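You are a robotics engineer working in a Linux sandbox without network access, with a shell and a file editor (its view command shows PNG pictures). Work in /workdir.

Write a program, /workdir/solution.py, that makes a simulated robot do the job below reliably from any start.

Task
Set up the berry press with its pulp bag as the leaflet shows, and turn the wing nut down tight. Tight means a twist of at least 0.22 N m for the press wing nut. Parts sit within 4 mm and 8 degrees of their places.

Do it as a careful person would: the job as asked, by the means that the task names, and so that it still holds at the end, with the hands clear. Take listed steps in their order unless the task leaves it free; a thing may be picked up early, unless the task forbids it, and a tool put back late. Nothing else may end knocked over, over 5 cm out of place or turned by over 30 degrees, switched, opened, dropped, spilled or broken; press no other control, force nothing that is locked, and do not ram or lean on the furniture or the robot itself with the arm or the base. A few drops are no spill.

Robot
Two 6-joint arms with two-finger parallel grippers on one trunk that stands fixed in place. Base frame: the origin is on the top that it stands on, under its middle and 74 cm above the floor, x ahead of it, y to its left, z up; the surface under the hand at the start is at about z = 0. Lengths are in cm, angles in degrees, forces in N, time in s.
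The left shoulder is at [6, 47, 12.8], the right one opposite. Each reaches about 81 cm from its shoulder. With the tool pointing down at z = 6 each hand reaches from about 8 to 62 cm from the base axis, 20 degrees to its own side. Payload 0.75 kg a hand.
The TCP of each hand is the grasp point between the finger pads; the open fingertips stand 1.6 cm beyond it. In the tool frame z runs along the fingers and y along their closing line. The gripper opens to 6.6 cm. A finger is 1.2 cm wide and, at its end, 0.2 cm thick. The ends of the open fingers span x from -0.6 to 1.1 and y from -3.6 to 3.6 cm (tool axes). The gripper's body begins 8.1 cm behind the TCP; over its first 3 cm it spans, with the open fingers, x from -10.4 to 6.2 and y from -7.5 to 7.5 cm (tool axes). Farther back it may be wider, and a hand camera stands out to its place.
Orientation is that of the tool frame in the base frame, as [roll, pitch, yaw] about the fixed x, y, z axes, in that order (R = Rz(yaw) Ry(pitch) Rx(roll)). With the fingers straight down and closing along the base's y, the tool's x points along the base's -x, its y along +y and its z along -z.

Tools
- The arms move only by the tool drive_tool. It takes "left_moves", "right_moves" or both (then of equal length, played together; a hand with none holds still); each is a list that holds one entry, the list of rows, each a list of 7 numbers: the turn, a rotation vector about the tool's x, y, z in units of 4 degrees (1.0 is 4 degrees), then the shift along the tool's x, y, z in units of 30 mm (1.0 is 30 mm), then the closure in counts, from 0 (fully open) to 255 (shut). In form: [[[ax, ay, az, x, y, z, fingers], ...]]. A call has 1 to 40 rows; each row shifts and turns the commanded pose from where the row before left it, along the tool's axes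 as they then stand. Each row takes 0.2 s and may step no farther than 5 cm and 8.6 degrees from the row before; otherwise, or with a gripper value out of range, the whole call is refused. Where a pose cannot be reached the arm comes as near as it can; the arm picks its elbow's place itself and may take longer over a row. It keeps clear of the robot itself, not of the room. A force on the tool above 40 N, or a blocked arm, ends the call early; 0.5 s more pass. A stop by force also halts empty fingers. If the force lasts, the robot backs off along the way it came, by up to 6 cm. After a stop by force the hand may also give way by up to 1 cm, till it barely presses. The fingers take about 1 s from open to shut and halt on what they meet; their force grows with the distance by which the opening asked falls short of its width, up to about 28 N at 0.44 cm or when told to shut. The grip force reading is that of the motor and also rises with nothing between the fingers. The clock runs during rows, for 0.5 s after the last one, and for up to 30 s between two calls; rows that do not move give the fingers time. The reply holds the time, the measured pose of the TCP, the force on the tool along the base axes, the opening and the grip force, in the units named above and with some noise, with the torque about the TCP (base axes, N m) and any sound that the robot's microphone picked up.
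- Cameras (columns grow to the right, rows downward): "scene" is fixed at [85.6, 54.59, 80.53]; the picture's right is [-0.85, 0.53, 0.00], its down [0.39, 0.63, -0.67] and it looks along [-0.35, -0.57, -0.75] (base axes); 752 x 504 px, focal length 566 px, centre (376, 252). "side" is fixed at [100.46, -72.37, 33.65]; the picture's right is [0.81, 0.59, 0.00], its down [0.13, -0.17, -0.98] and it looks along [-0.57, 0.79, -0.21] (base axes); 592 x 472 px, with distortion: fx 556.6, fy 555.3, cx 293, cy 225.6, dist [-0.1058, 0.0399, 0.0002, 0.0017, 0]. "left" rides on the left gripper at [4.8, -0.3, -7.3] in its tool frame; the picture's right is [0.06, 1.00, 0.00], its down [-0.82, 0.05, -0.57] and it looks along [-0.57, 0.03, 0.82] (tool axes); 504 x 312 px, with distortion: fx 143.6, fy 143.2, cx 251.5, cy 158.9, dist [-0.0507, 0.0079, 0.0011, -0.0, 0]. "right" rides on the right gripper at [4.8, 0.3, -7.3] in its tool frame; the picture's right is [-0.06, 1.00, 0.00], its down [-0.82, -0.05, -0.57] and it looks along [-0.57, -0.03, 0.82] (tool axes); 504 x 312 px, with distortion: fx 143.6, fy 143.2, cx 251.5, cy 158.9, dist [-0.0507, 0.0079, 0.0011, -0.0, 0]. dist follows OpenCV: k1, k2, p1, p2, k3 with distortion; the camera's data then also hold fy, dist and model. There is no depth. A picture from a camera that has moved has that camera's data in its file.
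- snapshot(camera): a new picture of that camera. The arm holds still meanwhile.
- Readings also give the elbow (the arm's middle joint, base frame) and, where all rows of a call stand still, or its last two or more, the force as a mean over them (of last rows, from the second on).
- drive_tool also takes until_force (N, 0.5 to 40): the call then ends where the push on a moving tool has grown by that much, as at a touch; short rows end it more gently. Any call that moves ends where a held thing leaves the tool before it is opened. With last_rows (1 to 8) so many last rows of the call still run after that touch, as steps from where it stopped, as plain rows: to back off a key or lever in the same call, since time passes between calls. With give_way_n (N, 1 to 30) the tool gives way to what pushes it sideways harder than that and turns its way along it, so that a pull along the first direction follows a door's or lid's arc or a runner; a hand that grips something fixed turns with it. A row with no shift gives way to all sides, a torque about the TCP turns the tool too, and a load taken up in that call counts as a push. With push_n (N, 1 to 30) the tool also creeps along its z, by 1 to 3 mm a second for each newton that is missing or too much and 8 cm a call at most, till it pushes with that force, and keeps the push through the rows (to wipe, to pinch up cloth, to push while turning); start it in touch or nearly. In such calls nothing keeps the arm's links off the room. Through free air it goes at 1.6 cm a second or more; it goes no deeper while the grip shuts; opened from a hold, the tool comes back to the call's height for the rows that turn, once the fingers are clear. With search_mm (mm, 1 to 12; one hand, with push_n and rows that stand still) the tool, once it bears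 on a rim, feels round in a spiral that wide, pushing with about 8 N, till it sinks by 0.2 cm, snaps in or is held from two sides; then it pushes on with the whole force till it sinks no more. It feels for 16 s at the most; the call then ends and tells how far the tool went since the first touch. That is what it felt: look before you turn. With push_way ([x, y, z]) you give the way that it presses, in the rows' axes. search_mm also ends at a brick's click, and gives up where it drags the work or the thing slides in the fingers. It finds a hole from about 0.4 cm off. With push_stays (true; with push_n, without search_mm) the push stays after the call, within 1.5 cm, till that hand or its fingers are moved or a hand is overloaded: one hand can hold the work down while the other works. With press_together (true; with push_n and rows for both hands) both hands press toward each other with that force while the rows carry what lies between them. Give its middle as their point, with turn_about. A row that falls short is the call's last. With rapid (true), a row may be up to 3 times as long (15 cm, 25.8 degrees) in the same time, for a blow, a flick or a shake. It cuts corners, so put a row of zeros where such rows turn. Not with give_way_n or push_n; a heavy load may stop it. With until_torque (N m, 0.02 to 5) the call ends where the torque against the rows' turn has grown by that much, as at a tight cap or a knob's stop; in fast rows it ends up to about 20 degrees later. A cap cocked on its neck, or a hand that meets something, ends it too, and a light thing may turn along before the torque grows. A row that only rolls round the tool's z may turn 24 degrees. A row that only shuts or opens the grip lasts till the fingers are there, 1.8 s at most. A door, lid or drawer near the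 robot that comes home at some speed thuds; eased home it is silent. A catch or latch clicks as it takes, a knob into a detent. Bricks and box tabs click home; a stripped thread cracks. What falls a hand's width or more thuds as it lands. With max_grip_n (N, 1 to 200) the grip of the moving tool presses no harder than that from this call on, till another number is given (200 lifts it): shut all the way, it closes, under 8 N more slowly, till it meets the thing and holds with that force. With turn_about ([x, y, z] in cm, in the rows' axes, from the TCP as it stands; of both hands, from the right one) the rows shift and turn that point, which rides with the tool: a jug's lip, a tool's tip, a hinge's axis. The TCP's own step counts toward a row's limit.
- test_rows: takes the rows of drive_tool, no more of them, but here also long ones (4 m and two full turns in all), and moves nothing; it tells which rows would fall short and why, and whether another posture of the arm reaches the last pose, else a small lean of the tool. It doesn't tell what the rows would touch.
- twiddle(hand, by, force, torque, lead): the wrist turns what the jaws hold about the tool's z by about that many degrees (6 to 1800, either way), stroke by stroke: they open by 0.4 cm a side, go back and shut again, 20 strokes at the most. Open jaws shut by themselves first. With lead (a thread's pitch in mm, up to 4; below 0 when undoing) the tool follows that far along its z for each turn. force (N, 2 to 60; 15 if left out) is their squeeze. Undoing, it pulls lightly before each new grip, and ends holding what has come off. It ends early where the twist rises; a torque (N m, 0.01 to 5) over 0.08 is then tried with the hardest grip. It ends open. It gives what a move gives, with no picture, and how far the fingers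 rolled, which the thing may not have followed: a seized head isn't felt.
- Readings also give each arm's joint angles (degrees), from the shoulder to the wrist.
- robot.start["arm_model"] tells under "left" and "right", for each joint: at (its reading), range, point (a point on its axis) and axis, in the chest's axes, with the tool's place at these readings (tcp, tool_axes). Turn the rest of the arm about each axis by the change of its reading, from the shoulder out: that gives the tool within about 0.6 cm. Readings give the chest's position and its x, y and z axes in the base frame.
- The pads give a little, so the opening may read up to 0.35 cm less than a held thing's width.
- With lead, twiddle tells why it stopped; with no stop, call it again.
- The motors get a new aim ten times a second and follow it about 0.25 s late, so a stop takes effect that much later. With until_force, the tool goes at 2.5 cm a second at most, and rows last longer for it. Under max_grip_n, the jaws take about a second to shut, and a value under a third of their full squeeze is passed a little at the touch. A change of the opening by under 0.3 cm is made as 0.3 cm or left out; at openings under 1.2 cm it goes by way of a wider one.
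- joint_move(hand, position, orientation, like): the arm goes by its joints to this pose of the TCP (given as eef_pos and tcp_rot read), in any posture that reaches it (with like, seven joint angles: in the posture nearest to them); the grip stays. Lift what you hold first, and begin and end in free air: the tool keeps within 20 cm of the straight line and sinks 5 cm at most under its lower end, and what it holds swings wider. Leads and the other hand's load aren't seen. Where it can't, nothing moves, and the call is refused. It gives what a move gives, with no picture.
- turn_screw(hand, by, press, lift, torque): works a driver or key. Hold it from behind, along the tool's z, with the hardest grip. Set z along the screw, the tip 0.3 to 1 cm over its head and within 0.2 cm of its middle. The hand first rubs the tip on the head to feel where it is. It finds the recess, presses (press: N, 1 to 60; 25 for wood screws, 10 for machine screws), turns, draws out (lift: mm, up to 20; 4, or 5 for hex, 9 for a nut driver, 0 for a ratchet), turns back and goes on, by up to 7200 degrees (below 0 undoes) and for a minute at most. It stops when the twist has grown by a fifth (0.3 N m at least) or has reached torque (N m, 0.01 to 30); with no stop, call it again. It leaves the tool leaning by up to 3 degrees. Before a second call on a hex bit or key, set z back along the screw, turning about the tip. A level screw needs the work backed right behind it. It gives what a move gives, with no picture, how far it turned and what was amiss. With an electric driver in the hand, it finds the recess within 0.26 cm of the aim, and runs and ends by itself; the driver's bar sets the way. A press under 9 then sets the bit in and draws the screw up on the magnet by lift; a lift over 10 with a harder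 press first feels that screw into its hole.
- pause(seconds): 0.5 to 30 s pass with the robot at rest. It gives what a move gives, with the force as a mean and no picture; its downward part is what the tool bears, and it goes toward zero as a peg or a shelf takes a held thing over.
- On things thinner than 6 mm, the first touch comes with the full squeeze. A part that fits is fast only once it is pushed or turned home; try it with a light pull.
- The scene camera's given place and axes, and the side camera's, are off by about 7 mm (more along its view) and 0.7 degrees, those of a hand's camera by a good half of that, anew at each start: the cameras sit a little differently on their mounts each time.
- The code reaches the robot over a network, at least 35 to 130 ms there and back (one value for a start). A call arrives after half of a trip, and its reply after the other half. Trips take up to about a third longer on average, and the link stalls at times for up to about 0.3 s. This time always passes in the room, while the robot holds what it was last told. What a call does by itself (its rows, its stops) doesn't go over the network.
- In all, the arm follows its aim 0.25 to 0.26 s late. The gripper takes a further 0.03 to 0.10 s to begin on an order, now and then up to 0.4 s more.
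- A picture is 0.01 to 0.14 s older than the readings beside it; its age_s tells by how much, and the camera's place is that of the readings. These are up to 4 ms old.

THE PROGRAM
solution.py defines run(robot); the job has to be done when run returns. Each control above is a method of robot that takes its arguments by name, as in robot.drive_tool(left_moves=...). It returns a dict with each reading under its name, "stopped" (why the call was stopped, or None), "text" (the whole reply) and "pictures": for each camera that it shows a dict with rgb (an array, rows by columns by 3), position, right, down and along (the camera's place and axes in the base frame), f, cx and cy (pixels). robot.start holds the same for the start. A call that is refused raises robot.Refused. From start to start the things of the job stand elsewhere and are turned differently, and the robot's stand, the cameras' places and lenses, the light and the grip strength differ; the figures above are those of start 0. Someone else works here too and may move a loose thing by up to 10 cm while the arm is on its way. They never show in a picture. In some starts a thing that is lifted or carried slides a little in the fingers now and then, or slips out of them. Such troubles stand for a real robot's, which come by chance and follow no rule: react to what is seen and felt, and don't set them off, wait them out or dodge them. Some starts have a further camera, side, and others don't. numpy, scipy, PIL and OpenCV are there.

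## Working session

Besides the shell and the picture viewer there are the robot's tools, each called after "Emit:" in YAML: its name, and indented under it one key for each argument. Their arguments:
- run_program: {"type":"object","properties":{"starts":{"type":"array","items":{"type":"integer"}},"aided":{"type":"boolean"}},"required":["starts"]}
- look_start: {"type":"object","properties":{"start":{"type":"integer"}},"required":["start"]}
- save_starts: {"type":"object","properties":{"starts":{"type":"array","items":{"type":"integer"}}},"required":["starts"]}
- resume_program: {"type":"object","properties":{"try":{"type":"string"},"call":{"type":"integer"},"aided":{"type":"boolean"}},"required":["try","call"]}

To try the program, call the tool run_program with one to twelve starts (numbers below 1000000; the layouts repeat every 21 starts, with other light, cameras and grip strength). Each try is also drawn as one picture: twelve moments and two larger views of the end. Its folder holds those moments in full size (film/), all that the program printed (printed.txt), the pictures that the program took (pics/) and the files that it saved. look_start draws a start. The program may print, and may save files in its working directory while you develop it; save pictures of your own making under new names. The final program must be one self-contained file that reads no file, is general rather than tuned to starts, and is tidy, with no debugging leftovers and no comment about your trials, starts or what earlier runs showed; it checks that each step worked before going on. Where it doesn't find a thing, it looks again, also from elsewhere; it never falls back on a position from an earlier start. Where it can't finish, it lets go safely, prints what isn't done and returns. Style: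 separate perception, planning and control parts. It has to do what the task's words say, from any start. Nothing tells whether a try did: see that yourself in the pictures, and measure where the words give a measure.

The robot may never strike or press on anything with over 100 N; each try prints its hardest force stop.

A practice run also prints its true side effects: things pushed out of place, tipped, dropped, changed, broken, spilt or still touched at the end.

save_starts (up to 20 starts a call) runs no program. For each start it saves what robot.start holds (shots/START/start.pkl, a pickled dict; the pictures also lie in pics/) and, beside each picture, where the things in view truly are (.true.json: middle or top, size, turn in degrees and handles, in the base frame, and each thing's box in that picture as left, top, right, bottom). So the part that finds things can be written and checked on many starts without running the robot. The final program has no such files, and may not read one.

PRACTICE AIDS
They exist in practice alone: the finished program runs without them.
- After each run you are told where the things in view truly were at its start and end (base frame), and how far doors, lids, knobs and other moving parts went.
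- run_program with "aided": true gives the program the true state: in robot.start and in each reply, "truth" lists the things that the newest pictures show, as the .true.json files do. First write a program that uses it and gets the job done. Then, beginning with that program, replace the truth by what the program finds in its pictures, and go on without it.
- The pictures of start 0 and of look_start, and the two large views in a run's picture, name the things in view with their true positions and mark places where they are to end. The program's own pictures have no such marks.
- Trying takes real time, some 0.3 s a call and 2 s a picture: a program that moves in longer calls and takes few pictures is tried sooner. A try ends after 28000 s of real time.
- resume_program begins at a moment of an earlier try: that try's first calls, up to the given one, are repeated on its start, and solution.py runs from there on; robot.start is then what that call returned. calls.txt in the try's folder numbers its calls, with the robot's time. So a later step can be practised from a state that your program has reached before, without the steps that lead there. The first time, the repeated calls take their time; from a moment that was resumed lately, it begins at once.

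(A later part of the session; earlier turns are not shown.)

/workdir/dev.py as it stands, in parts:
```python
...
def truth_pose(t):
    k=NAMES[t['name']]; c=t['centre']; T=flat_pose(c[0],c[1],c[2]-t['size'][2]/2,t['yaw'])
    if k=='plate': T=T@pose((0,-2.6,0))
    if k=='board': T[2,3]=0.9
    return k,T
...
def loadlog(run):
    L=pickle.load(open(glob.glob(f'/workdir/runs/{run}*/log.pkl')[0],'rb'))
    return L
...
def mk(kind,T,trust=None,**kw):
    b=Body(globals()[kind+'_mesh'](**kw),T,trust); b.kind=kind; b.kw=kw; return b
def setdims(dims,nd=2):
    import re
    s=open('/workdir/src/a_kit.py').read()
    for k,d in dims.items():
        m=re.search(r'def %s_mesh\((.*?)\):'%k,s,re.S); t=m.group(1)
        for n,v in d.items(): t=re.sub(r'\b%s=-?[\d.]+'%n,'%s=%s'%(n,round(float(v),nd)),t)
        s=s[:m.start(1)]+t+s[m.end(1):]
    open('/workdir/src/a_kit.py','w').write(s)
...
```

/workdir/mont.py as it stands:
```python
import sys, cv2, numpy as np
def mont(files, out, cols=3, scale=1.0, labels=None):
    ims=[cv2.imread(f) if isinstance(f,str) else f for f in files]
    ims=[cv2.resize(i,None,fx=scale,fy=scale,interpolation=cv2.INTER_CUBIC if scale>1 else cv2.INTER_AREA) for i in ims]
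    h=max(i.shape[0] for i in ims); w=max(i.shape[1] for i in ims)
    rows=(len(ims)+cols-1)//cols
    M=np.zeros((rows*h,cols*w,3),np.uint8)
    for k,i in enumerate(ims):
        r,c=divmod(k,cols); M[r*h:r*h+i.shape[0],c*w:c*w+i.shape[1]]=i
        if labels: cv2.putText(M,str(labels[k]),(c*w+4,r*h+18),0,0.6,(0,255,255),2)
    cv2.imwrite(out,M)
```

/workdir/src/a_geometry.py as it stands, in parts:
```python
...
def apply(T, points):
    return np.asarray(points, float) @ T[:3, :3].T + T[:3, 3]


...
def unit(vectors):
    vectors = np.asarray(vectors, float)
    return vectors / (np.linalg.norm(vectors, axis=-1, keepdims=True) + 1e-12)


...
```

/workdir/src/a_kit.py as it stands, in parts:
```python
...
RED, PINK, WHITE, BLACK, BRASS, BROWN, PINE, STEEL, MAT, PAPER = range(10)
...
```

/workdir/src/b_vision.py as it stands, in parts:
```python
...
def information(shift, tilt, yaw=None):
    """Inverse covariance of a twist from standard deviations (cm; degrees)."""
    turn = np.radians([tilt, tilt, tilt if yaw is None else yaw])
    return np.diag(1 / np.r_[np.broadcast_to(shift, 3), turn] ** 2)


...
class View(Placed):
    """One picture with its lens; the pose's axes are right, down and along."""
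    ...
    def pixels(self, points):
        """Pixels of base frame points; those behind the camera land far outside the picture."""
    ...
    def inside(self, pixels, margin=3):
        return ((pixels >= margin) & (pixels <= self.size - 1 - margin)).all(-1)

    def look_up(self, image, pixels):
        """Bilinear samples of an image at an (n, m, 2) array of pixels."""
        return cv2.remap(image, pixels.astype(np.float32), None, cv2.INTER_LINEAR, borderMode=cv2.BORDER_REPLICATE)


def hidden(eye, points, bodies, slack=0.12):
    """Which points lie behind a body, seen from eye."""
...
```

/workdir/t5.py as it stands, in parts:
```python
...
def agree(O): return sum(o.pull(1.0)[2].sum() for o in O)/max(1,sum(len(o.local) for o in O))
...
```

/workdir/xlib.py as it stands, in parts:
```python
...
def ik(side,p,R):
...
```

View /workdir/tmp/a.png

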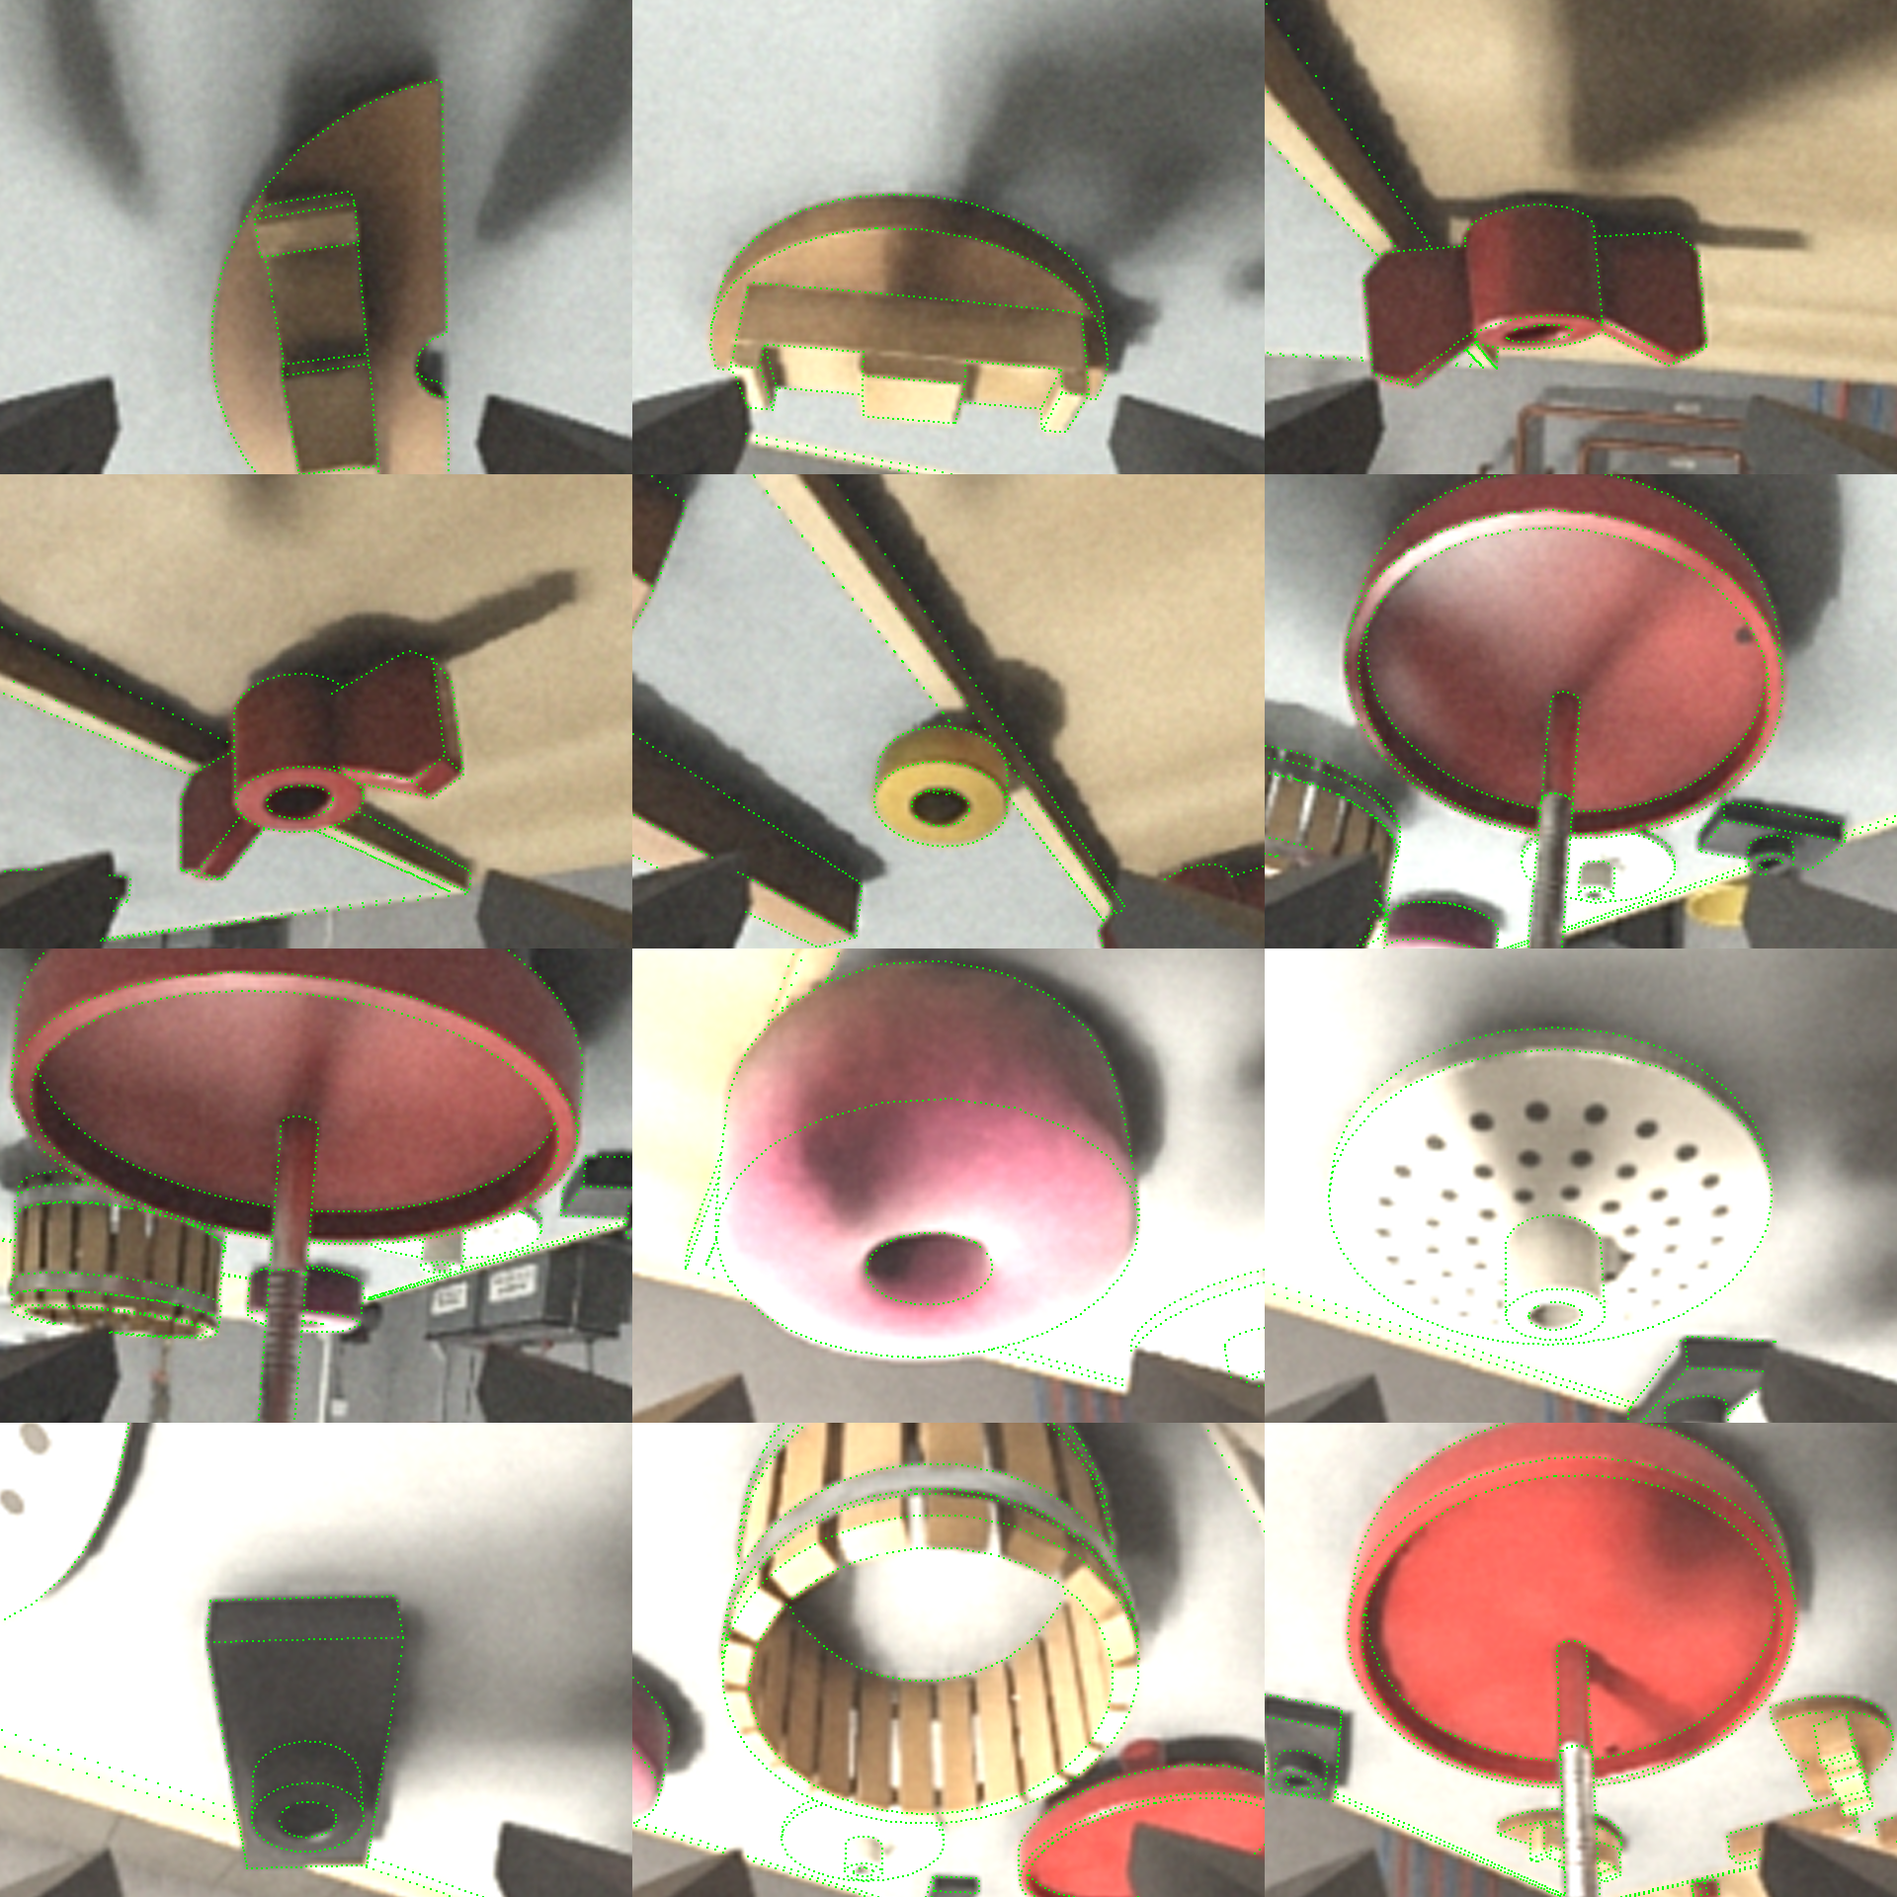

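```bash
cd /workdir && export OMP_NUM_THREADS=1 && cat > t8.py <<'E'
from dev import *
import xlib
L=loadlog('007')
for e in L:
    if e[0]=='note' and e[1] in('tan','z'):
        k=e[2]; q=xlib.ik('right',*k['m']); E=rot('z',53)
        print(e[1],np.round(E.T@(k['p']-[40,-2,24]),1),E.T@(k['m'][0]-[40,-2,24]),q,q-k['qc'])
E
python t8.py | awk 'NR<=24 || NR>40'; cat runs/007_start21/t.txt
```

```text
z [-0.  -0.   0.2] [-0.16 -0.11 -0.78] [52.92 15.32 77.28 -0.38 48.49  0.11] [ 0.02  0.34  0.92 -0.46 -0.15  0.24]
z [-0.  -0.   0.4] [-0.27 -0.1  -0.88] [52.92 15.31 77.32 -0.38 48.87  0.11] [ 0.02  0.34  1.32 -0.47 -0.16  0.24]
z [-0.  -0.   0.6] [-0.33 -0.11 -0.8 ] [52.92 15.24 77.23 -0.38 49.13  0.1 ] [ 0.01  0.27  1.61 -0.46 -0.28  0.23]
z [-0.  -0.   0.8] [-0.25 -0.11 -0.45] [52.91 15.32 76.49 -0.37 49.69  0.09] [ 0.    0.35  1.24 -0.45 -0.1   0.21]
z [-0. -0.  1.] [-0.25 -0.11 -0.34] [52.91 15.31 76.29 -0.37 49.9   0.09] [ 0.    0.35  1.42 -0.45 -0.27  0.21]
z [-0.  -0.   1.2] [-0.22 -0.08 -0.02] [52.94 15.37 75.6  -0.34 50.54  0.17] [ 0.04  0.4   1.12 -0.42 -0.02  0.3 ]
z [-0.  -0.   1.4] [-0.19 -0.09  0.09] [52.92 15.42 75.31 -0.32 50.77  0.14] [ 0.01  0.44  1.22 -0.4  -0.17  0.26]
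z [-0.  -0.   1.6] [-0.14 -0.1   0.33] [52.91 15.53 74.69 -0.31 51.28  0.12] [ 0.    0.55  0.99 -0.39 -0.04  0.25]
z [-0.  -0.   1.8] [-0.16 -0.11  0.48] [52.9  15.49 74.47 -0.31 51.54  0.12] [-0.    0.49  1.17 -0.38 -0.17  0.24]
z [-0. -0.  2.] [-0.16 -0.1   0.66] [52.91 15.53 74.02 -0.31 52.05  0.13] [ 0.01  0.52  1.12 -0.39 -0.05  0.25]
z [-0.  -0.   1.8] [-0.16 -0.1   0.68] [52.91 15.53 73.98 -0.31 52.09  0.12] [ 0.01  0.54  0.68 -0.39  0.38  0.25]
z [-0.  -0.   1.6] [-0.04 -0.1   0.76] [52.91 15.52 74.06 -0.31 51.53  0.12] [ 0.    0.53  0.37 -0.39  0.2   0.24]
z [-0.  -0.   1.4] [-0.   -0.08  0.64] [52.94 15.58 74.19 -0.34 51.33  0.16] [ 0.04  0.61  0.1  -0.42  0.39  0.29]
z [-0.  -0.   1.2] [ 0.04 -0.08  0.59] [52.93 15.56 74.41 -0.33 50.94  0.16] [ 0.03  0.58 -0.07 -0.41  0.38  0.28]
z [-0. -0.  1.] [-0.01 -0.09  0.29] [52.92 15.52 74.99 -0.33 50.49  0.15] [ 0.02  0.55  0.13 -0.4   0.32  0.27]
z [-0.  -0.   0.8] [-0.05 -0.11  0.01] [52.89 15.49 75.53 -0.3  50.08  0.11] [-0.01  0.52  0.28 -0.38  0.29  0.24]
z [-0.  -0.   0.6] [-0.02 -0.11 -0.16] [52.9  15.57 75.73 -0.31 49.79  0.12] [-0.01  0.6   0.11 -0.39  0.39  0.24]
z [-0.  -0.   0.4] [-0.06 -0.13 -0.53] [52.87 15.55 76.42 -0.29 49.22  0.08] [-0.04  0.58  0.43 -0.37  0.19  0.21]
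z [-0.  -0.   0.2] [-0.07 -0.09 -0.62] [52.92 15.54 76.61 -0.33 49.04  0.16] [ 0.02  0.56  0.25 -0.42  0.4   0.29]
z [-0. -0.  0.] [-0.08 -0.1  -0.88] [52.92 15.55 77.1  -0.33 48.55  0.15] [ 0.01  0.55  0.37 -0.41  0.28  0.28]
z [-0.  -0.  -0.2] [-0.07 -0.1  -1.09] [52.91 15.58 77.45 -0.32 48.16  0.14] [ 0.    0.57  0.36 -0.41  0.27  0.27]
z [-0.  -0.  -0.4] [-0.07 -0.09 -1.25] [52.92 15.55 77.84 -0.34 47.7   0.17] [ 0.02  0.53  0.39 -0.42  0.18  0.3 ]
z [-0.  -0.  -0.6] [-0.16 -0.09 -1.59] [52.92 15.53 78.45 -0.34 47.32  0.17] [ 0.02  0.48  0.64 -0.42  0.18  0.3 ]
z [-0.  -0.  -0.8] [-0.13 -0.09 -1.61] [52.93 15.52 78.54 -0.35 47.14  0.18] [ 0.02  0.46  0.38 -0.43  0.37  0.31]
tan [-0.   0.2  0. ] [-0.34 -0.08 -1.29] [52.95 15.22 78.24 -0.42 48.04  0.16] [-0.21  0.22  1.51 -0.27 -0.23 -0.06]
tan [-0.   0.4  0. ] [-0.31  0.15 -1.33] [53.26 15.28 78.23 -0.67 47.99  0.57] [-0.17  0.28  1.51 -0.3  -0.28 -0.  ]
tan [-0.   0.6  0. ] [-0.27  0.36 -1.29] [53.53 15.36 78.03 -0.9  48.11  0.94] [-0.16  0.36  1.31 -0.3  -0.17  0.01]
tan [0.  0.8 0. ] [-0.22  0.54 -1.34] [53.76 15.48 77.95 -1.09 48.07  1.25] [-0.19  0.47  1.24 -0.27 -0.21 -0.03]
tan [0. 1. 0.] [-0.23  0.65 -1.23] [53.92 15.45 77.79 -1.22 48.27  1.45] [-0.3   0.43  1.09 -0.17 -0.02 -0.19]
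tan [0.  1.2 0. ] [-0.22  0.91 -1.22] [54.25 15.47 77.74 -1.5  48.31  1.9 ] [-0.23  0.45  1.05 -0.22  0.01 -0.09]
tan [0.  1.4 0. ] [-0.22  1.14 -1.27] [54.52 15.55 77.68 -1.63 48.4   2.12] [-0.23  0.51  1.01 -0.13  0.08 -0.22]
tan [0.  1.6 0. ] [-0.2   1.29 -1.25] [54.74 15.58 77.59 -1.9  48.46  2.55] [-0.27  0.53  0.94 -0.17  0.13 -0.14]
tan [0.  1.8 0. ] [-0.22  1.52 -1.25] [55.05 15.57 77.62 -2.16 48.46  2.96] [-0.22  0.5   0.99 -0.2   0.12 -0.08]
tan [0. 2. 0.] [-0.24  1.63 -1.25] [55.2  15.53 77.67 -2.28 48.45  3.16] [-0.34  0.45  1.06 -0.1   0.09 -0.24]
tan [0.  1.8 0. ] [-0.24  1.63 -1.25] [55.2  15.48 77.79 -2.29 48.29  3.17] [-0.07  0.41  1.16 -0.33 -0.05  0.13]
tan [0.  1.6 0. ] [-0.24  1.66 -1.25] [55.22 15.54 77.65 -2.24 48.46  3.23] [ 0.21  0.49  1.   -0.51  0.13  0.54]
tan [0.  1.4 0. ] [-0.23  1.75 -1.28] [55.18 15.57 77.67 -1.78 48.39  2.73] [ 0.43  0.53  1.   -0.27  0.08  0.39]
tan [0.  1.2 0. ] [-0.22  1.41 -1.27] [54.74 15.55 77.68 -1.41 48.39  2.15] [ 0.26  0.52  0.99 -0.14  0.09  0.16]
tan [0. 1. 0.] [-0.2   1.25 -1.26] [54.53 15.58 77.62 -1.24 48.42  1.86] [ 0.31  0.56  0.91 -0.19  0.13  0.23]
tan [0.  0.8 0. ] [-0.2   0.94 -1.26] [54.1  15.56 77.64 -0.83 48.4   1.34] [ 0.14  0.55  0.93 -0.01  0.12  0.05]
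tan [-0.   0.6  0. ] [-0.21  0.84 -1.24] [53.98 15.54 77.63 -0.73 48.43  1.18] [ 0.29  0.54  0.91 -0.13  0.15  0.25]
tan [-0.   0.4  0. ] [-0.2   0.64 -1.22] [53.72 15.57 77.56 -0.51 48.48  0.82] [ 0.29  0.57  0.83 -0.14  0.2   0.24]
tan [-0.   0.2  0. ] [-0.17  0.45 -1.22] [53.46 15.61 77.5  -0.3  48.49  0.48] [ 0.29  0.61  0.77 -0.15  0.22  0.25]
tan [-0. -0.  0.] [-0.16  0.27 -1.23] [53.22 15.63 77.49 -0.1  48.48  0.17] [ 0.32  0.63  0.76 -0.19  0.21  0.29]
tan [-0.  -0.2  0. ] [-0.18  0.11 -1.21] [53.02 15.58 77.52  0.06 48.5  -0.1 ] [ 0.38  0.58  0.79 -0.24  0.23  0.38]
tan [-0.  -0.4  0. ] [-0.21 -0.05 -1.23] [52.81 15.52 77.64  0.24 48.44 -0.38] [ 0.43  0.52  0.92 -0.3   0.16  0.45]
tan [-0.  -0.6  0. ] [-0.19 -0.33 -1.26] [52.45 15.58 77.62  0.54 48.41 -0.87] [ 0.33  0.57  0.9  -0.22  0.13  0.31]
tan [-0.  -0.8  0. ] [-0.17 -0.62 -1.26] [52.07 15.62 77.56  0.86 48.43 -1.38] [ 0.22  0.61  0.85 -0.13  0.14  0.16]
tan [-0. -1.  0.] [-0.18 -0.79 -1.3 ] [51.85 15.61 77.64  1.04 48.35 -1.68] [ 0.26  0.59  0.95 -0.17  0.06  0.21]
tan [-0.  -1.2  0. ] [-0.17 -0.88 -1.28] [51.72 15.63 77.58  1.14 48.4  -1.84] [ 0.4   0.6   0.9  -0.3   0.09  0.4 ]
tan [-0.  -1.4  0. ] [-0.19 -1.07 -1.28] [51.44 15.62 77.6   1.51 48.41 -2.31] [ 0.37  0.57  0.94 -0.15  0.09  0.28]
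tan [-0.  -1.6  0. ] [-0.23 -1.21 -1.3 ] [51.28 15.6  77.63  1.56 48.5  -2.39] [ 0.48  0.53  0.99 -0.33  0.16  0.56]
tan [-0.  -1.8  0. ] [-0.23 -1.45 -1.29] [50.93 15.6  77.6   1.93 48.54 -2.98] [ 0.39  0.52  0.99 -0.19  0.18  0.32]
tan [-0. -2.  0.] [-0.24 -1.59 -1.3 ] [50.75 15.6  77.62  2.08 48.53 -3.23] [ 0.47  0.5   1.03 -0.26  0.15  0.42]
tan [-0.  -1.8  0. ] [-0.24 -1.64 -1.3 ] [50.68 15.61 77.61  2.13 48.53 -3.31] [ 0.14  0.53  1.    0.02  0.18 -0.02]
tan [-0.  -1.6  0. ] [-0.24 -1.66 -1.29] [50.72 15.6  77.6   1.91 48.54 -3.21] [-0.08  0.54  0.97  0.02  0.2  -0.27]
tan [-0.  -1.4  0. ] [-0.25 -1.66 -1.29] [50.8  15.58 77.63  1.6  48.51 -2.71] [-0.26  0.53  0.98 -0.06  0.19 -0.12]
tan [-0.  -1.2  0. ] [-0.22 -1.35 -1.28] [51.18 15.62 77.56  1.37 48.54 -2.34] [-0.15  0.58  0.88 -0.07  0.23 -0.1 ]
tan [-0. -1.  0.] [-0.21 -1.21 -1.3 ] [51.37 15.64 77.57  1.21 48.51 -2.08] [-0.22  0.61  0.87 -0.    0.21 -0.19]
tan [-0.  -0.8  0. ] [-0.2  -1.06 -1.3 ] [51.61 15.64 77.56  0.89 48.5  -1.68] [-0.25  0.62  0.86 -0.1   0.21 -0.15]
tan [-0.  -0.6  0. ] [-0.21 -0.96 -1.31] [51.75 15.62 77.61  0.77 48.48 -1.49] [-0.37  0.62  0.89  0.01  0.19 -0.31]
tan [-0.  -0.4  0. ] [-0.19 -0.72 -1.3 ] [52.05 15.64 77.57  0.52 48.5  -1.09] [-0.33  0.63  0.85 -0.02  0.22 -0.25]
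tan [-0.  -0.2  0. ] [-0.19 -0.48 -1.3 ] [52.37 15.64 77.56  0.26 48.5  -0.66] [-0.27  0.64  0.83 -0.05  0.22 -0.19]
tan [-0. -0.  0.] [-0.21 -0.36 -1.3 ] [52.49 15.6  77.62  0.29 48.48 -0.6 ] [-0.42  0.6   0.89  0.21  0.21 -0.47]
time_s: 4.0
left_eef_pos: [35.69, 41.93, 24.1]
left_tcp_rot: [179.8, -1.5, 179.9]
left_force: [6.2, -1.6, 1.7]
left_moment: [-0.01, 0.01, 0.11]
left_gripper_width: 6.61
left_finger_force: 0.2
left_joint angles: [9.6, -10.0, 0.0, 98.7, 0.1, 92.8, 9.5]
left_elbow: [6.6, 46.88, 43.41]
right_eef_pos: [42.05, -11.71, 24.46]
right_tcp_rot: [179.5, 37.8, -130.2]
right_force: [8.3, 8.9, 3.0]
right_moment: [-0.16, 0.14, -0.09]
right_gripper_width: 6.61
right_finger_force: 0.1
right_joint angles: [42.4, 4.6, 0.0, 89.1, 6.7, 48.9, -10.3]
right_elbow: [12.18, -41.42, 42.2]
chest position: [0.0, -0.0, 12.8]
chest axes: [[1.0, 0.0, 0.0], [0.0, 1.0, 0.0], [0.0, 0.0, 1.0]]time_s: 185.1
left_eef_pos: [35.75, 41.93, 24.1]
left_tcp_rot: [179.9, -1.3, 179.9]
left_force: [3.0, -0.3, 2.5]
left_moment: [0.0, 0.12, -0.01]
left_gripper_width: 6.61
left_finger_force: 0.1
left_joint angles: [9.6, -10.1, 0.0, 98.7, 0.1, 92.6, 9.4]
left_elbow: [6.6, 46.88, 43.41]
right_eef_pos: [40.1, -10.34, 3.88]
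right_tcp_rot: [-180.0, 18.4, -127.2]
right_force: [5.4, 5.3, 1.6]
right_moment: [-0.1, 0.12, -0.06]
right_gripper_width: 0.0
right_finger_force: 25.8
right_joint angles: [46.3, 24.3, 0.0, 95.4, 3.1, 42.1, -8.6]
right_elbow: [18.29, -34.19, 37.71]
right joints allow a turn about the tool's z of: [180.0, -160.0]
chest position: [0.0, -0.0, 12.8]
chest axes: [[1.0, 0.0, 0.0], [0.0, 1.0, 0.0], [0.0, 0.0, 1.0]]
stopped in row 11 (right hand): the force on the tool changed by as much as was asked; the commanded pose now lies on the row's line, as far along as the tool got
```

```bash
cd /workdir && export OMP_NUM_THREADS=1 && python - <<'E'
from dev import *
setdims({'base':dict(r=7.88,r0=7.88,wall=.45,wall0=.45,under=2.35,floor=2.8,rim=4.0,red=7.3,rod=.56),'grate':dict(hub=1.2,bore=.66,top=2.55),
'drum':dict(inner=5.42,outer=6.14,band=6.24,z0=.75,z1=1.65,z2=5.35,z3=6.25),'plate':dict(gap=.06,a=1.07,b=3.12,disc=.98,seat=2.58,top=3.17),
'block':dict(w=.88,top=1.98),'yoke':dict(deck=1.25,boss=1.28,bore=.68,top=2.45),'ring':dict(r=1.58,bore=.68),'nut':dict(hub=1.28,crown=1.28,bore=.65,neck=1.98,half=.38,span=3.27,z0=.3,x0=2.85,z1=.72,z2=2.55,x2=2.65,top=2.78,z3=1.85),
'bag':dict(r=4.95,r1=4.93,z1=3.3,r2=4.7,z2=3.75,r3=4.1,r4=2.1,z4=4.0,r5=1.58,z5=3.75,z6=3.2,bore=1.42)})
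E
cat > t11.py <<'E'
from dev import *
exec(open('t5.py').read().split('out={}')[0])
rng=np.random.default_rng(0)
def surf(m,n):
    a,b,c=m.points[m.faces].transpose(1,0,2); ar=np.linalg.norm(np.cross(b-a,c-a),axis=1); k=rng.choice(len(ar),n,p=ar/ar.sum()); w=rng.dirichlet([2,2,2],n)
    return (m.points[m.faces[k]]*w[:,:,None]).sum(1),m.normals[k],m.stuff[k]
def collect(v,B):
    out={}; eye=v.T[:3,3]; img=cv2.GaussianBlur(v.rgb.astype(np.float32),(0,0),.6)
    for b in B+['table']:
        if b=='table': P=np.c_[rng.uniform(25,58,600),rng.uniform(-48,48,600),np.zeros(600)]; N=np.tile(UP,(600,1)); S=np.full(600,10); kind='table'
        else:
            P,N,S=surf(b.mesh,900 if b.kind=='board' else 300); P=apply(b.T,P); N=N@b.T[:3,:3].T; kind=b.kind
        px=v.pixels(P); c=(unit(eye-P)*N).sum(1); k=v.inside(px)&(c>rng.uniform(0,1,len(c)))
        if kind not in('board','table'): k&=np.linalg.norm(eye-P,axis=1)<v.focal[0]/3.5
        k[k]=~hidden(eye,P[k],B+getattr(v,'own',[]))
        if k.any():
            col=v.look_up(img,px[k][None])[0]
            for s in set(S[k]): out.setdefault((kind,int(s)),[]).append(col[S[k]==s])
    return {k:np.vstack(x) for k,x in out.items()}
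D=[]
for n in range(40):
    s=pickle.load(open(f'shots/{n}/start.pkl','rb')); tr=json.load(open(f'shots/{n}/pics/000_scene.true.json'))['things']
    B=[mk(*truth_pose(t)) for t in tr if t['tilt']<3]
    for cam in('scene','side'):
        v=View(s['pictures'][cam],information(.8,.8)); O=fit([v],B,blurs=(10,7,4,2.5,1.5,1),most=150)
        if agree(O)>.5: D.append((cam,n,collect(v,B)))
for run,rec in pickle.load(open('tmp/cal.pkl','rb')).items():
    for r in rec[::3]:
        if r['a']>.6: D.append((r['side'],run,collect(r['v'],r['B'])))
V,B,_=pickle.load(open('tmp/close2.pkl','rb'))
for v in V: D.append(('hand',0,collect(v,B)))
pickle.dump(D,open('tmp/col.pkl','wb')); print(len(D),sum(d[0]=='scene' for d in D),sum(d[0]=='side' for d in D))
E
python t11.py
cat > t12.py <<'E'
from dev import *
D=pickle.load(open('tmp/col.pkl','rb'))
F={}
def feat(c): l=np.log(c+6); return np.c_[l.mean(1),l[:,0]-l[:,1],l[:,1]-l[:,2]]
for cam,n,d in D:
    if ('board',MAT) not in d: continue
    f=feat(d['board',MAT]); hi=f[:,0]>=np.median(f[:,0]); ref=np.median(f[hi],0)
    if cam=='scene' and n<12 or n==0 and len(F)%3==0: print(cam,n,ref, (np.median(feat(d['table',10]),0)-ref) if ('table',10) in d else '')
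    for k,c in d.items(): F.setdefault(k,[]).append(feat(c)-ref)
ims=[];lab=[]
for k,f in F.items():
    f=np.vstack(f); print(k,len(f),np.median(f,0),np.percentile(f,5,0),np.percentile(f,95,0))
    row=[]
    for (i,j,r) in ((2,1,[[-.5,1.3],[-.3,1.5]]),(0,1,[[-2.2,1],[-.3,1.5]]),(0,2,[[-2.2,1],[-.5,1.3]])):
        h=np.histogram2d(f[:,i],f[:,j],160,r)[0][::-1]; h=np.log1p(h)/np.log1p(h.max())*255; im=cv2.applyColorMap(h.astype(np.uint8),cv2.COLORMAP_JET); im[:,-1]=255; im[-1]=255
        im[159-int(-r[0][0]/(r[0][1]-r[0][0])*160),::3]=255; im[::3,int(-r[1][0]/(r[1][1]-r[1][0])*160)]=255; row.append(im)
    ims.append(np.hstack(row)); lab.append(str(k))
mont(ims,'tmp/a.png',3,labels=lab)
E
python t12.py | grep -v '^hand'
```

```text
Traceback (most recent call last):
  File "/workdir/t11.py", line 27, in <module>
    for run,rec in pickle.load(open('tmp/cal.pkl','rb')).items():
                               ~~~~^^^^^^^^^^^^^^^^^^^^
FileNotFoundError: [Errno 2] No such file or directory: 'tmp/cal.pkl'
Traceback (most recent call last):
  File "/workdir/t12.py", line 2, in <module>
    D=pickle.load(open('tmp/col.pkl','rb'))
                  ~~~~^^^^^^^^^^^^^^^^^^^^
FileNotFoundError: [Errno 2] No such file or directory: 'tmp/col.pkl'
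```

View /workdir/tmp/a.png

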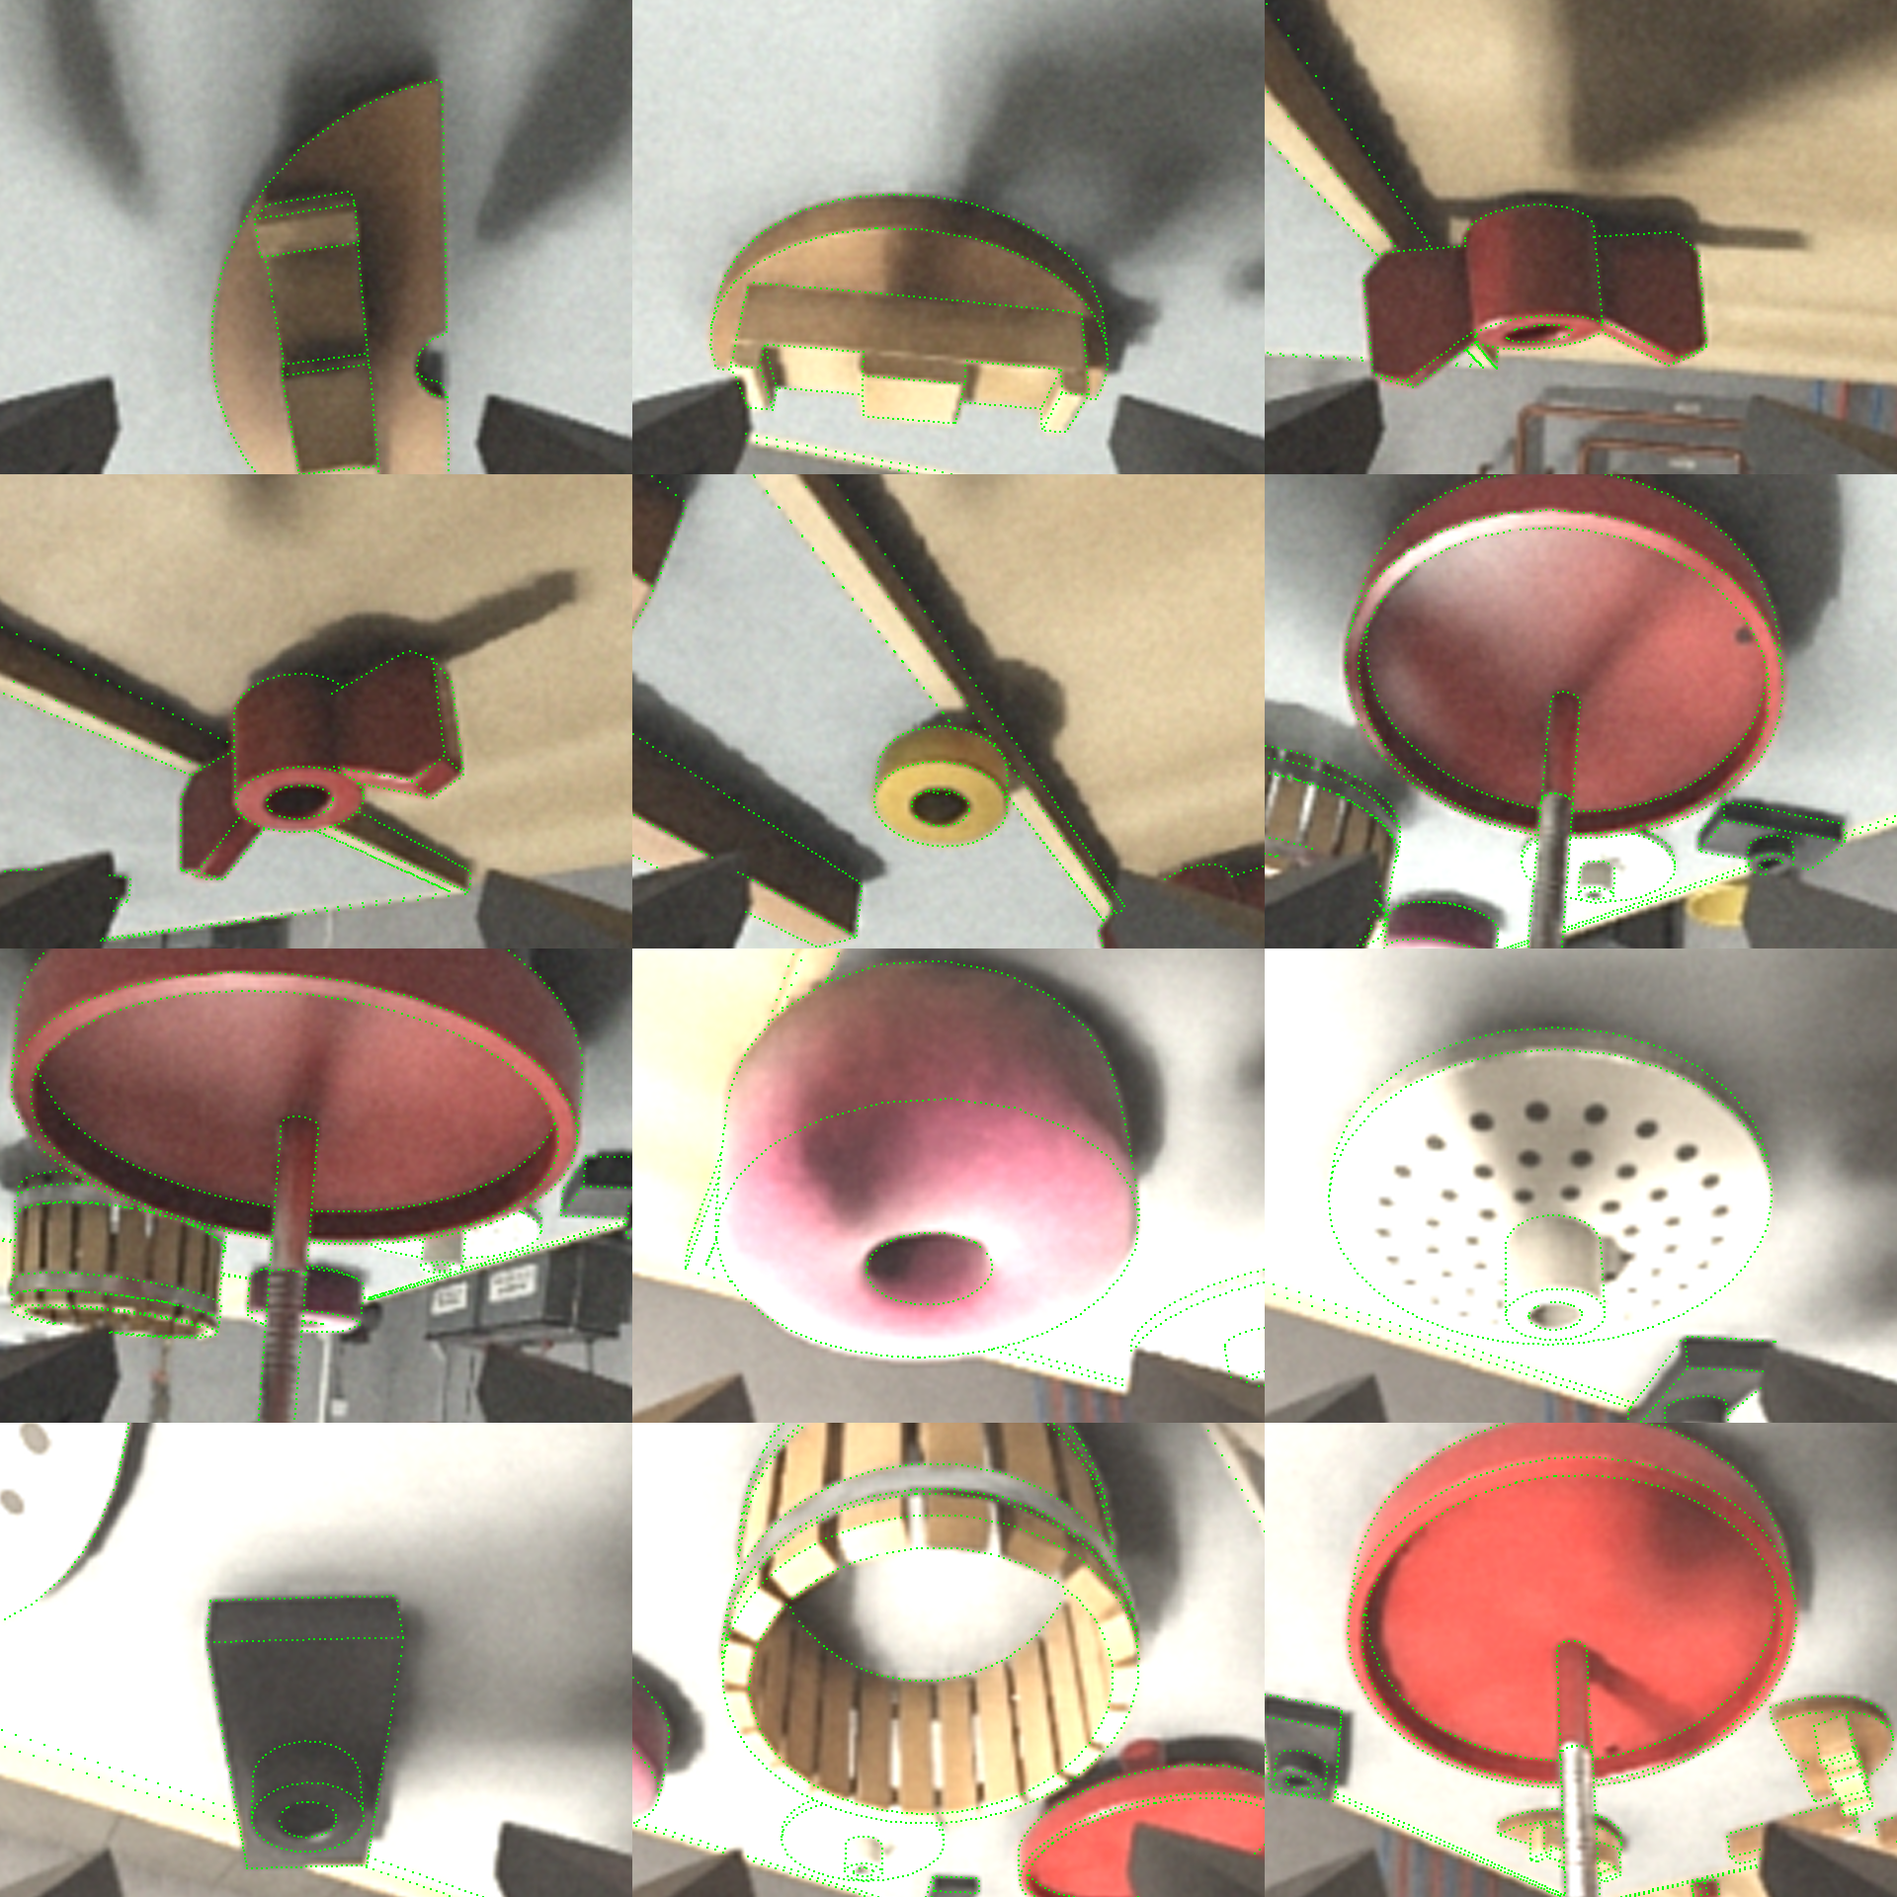

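```bash
cd /workdir && export OMP_NUM_THREADS=1 && (time python t5.py) 2>&1 | grep -E 'start|real' ; python t11.py && python t12.py | grep -v '^hand'
```

```text
006_start0 left [-0.33  0.55  0.36 -1.33  1.35  1.49  0.73] [0.24 0.25 0.23 0.36 0.69 0.3  0.05]
006_start0 right [-0.04 -0.23  0.03  0.29 -0.42  2.12  0.7 ] [0.2  0.09 0.14 0.69 0.58 0.47 0.03]
006_start21 left [-0.06  0.36  0.17 -1.57  1.29  1.47  0.69] [0.13 0.22 0.16 0.39 0.7  0.59 0.03]
006_start21 right [-0.37 -0.54  0.45  0.05 -0.37  1.75  0.7 ] [0.29 0.3  0.12 0.84 0.83 0.47 0.03]
006_start42 left [-0.14  0.42  0.14 -1.66  1.26  1.64  0.73] [0.14 0.18 0.13 0.31 0.74 0.27 0.01]
006_start42 right [-0.24 -0.36  0.26 -0.34 -0.14  1.92  0.69] [0.25 0.16 0.16 0.82 1.11 0.78 0.12]
real	0m27.198s
170 40 40
scene 0 [ 4.95 -0.01  0.03] [-0.16  0.12  0.19]
side 0 [ 5.12 -0.01  0.01] [-0.12  0.1   0.18]
scene 1 [5.26 0.03 0.03] [-0.    0.1   0.17]
scene 2 [ 5.23 -0.01 -0.01] [-0.14  0.12  0.19]
scene 3 [ 5.1  -0.06 -0.06] [-0.14  0.11  0.18]
scene 4 [ 5.18 -0.03 -0.03] [-0.05  0.11  0.17]
scene 5 [5.04 0.01 0.02] [-0.17  0.11  0.19]
scene 6 [ 5.15 -0.04 -0.  ] [-0.14  0.12  0.2 ]
scene 7 [ 5.28 -0.02 -0.02] [-0.12  0.12  0.18]
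scene 8 [5.08 0.   0.02] [-0.13  0.12  0.2 ]
scene 9 [ 5.39 -0.02 -0.03] [-0.14  0.09  0.14]
scene 10 [ 5.08 -0.02  0.02] [-0.01  0.11  0.19]
scene 11 [ 5.15 -0.04 -0.  ] [-0.01  0.11  0.19]
('base', 0) 8444 [-0.53  0.67  0.04] [-1.15  0.22  0.01] [-0.04  0.85  0.07]
('base', 7) 584 [-0.47  0.06  0.03] [-0.97  0.02  0.  ] [0.13 0.23 0.08]
('grate', 2) 9987 [0.25 0.02 0.03] [-0.36 -0.02 -0.01] [0.34 0.04 0.06]
('bag', 1) 6039 [-0.32  0.34 -0.1 ] [-1.18  0.13 -0.18] [0.05 0.5  0.  ]
('drum', 6) 4740 [-0.53  0.16  0.2 ] [-0.98  0.07  0.06] [0.06 0.25 0.29]
('drum', 7) 807 [-0.47  0.06  0.05] [-1.06  0.01  0.01] [-0.21  0.13  0.13]
('plate', 5) 5826 [-0.53  0.21  0.21] [-1.25  0.1   0.07] [-0.19  0.26  0.28]
('plate', 6) 5528 [-0.44  0.18  0.23] [-0.99  0.11  0.14] [0.05 0.24 0.28]
('block', 5) 12566 [-0.53  0.23  0.22] [-1.32  0.13  0.09] [-0.23  0.27  0.28]
('yoke', 3) 8397 [-0.85  0.02  0.  ] [-1.43 -0.   -0.02] [-0.31  0.05  0.04]
('ring', 4) 5704 [-0.65  0.16  0.37] [-1.17  0.05  0.1 ] [0.13 0.27 0.53]
('leaflet', 9) 7444 [-0.1   0.04  0.04] [-1.27  0.02  0.01] [0.22 0.2  0.17]
('board', 8) 6432 [-0.05  0.    0.  ] [-1.05 -0.01 -0.01] [0.07 0.06 0.03]
('board', 6) 6849 [-0.05  0.    0.  ] [-1.1  -0.01 -0.01] [0.07 0.09 0.05]
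('table', 10) 8247 [-0.13  0.11  0.18] [-0.61  0.09  0.12] [0.16 0.14 0.22]
('nut', 0) 4464 [-0.89  0.49  0.04] [-1.34  0.24  0.  ] [-0.32  0.75  0.14]
```

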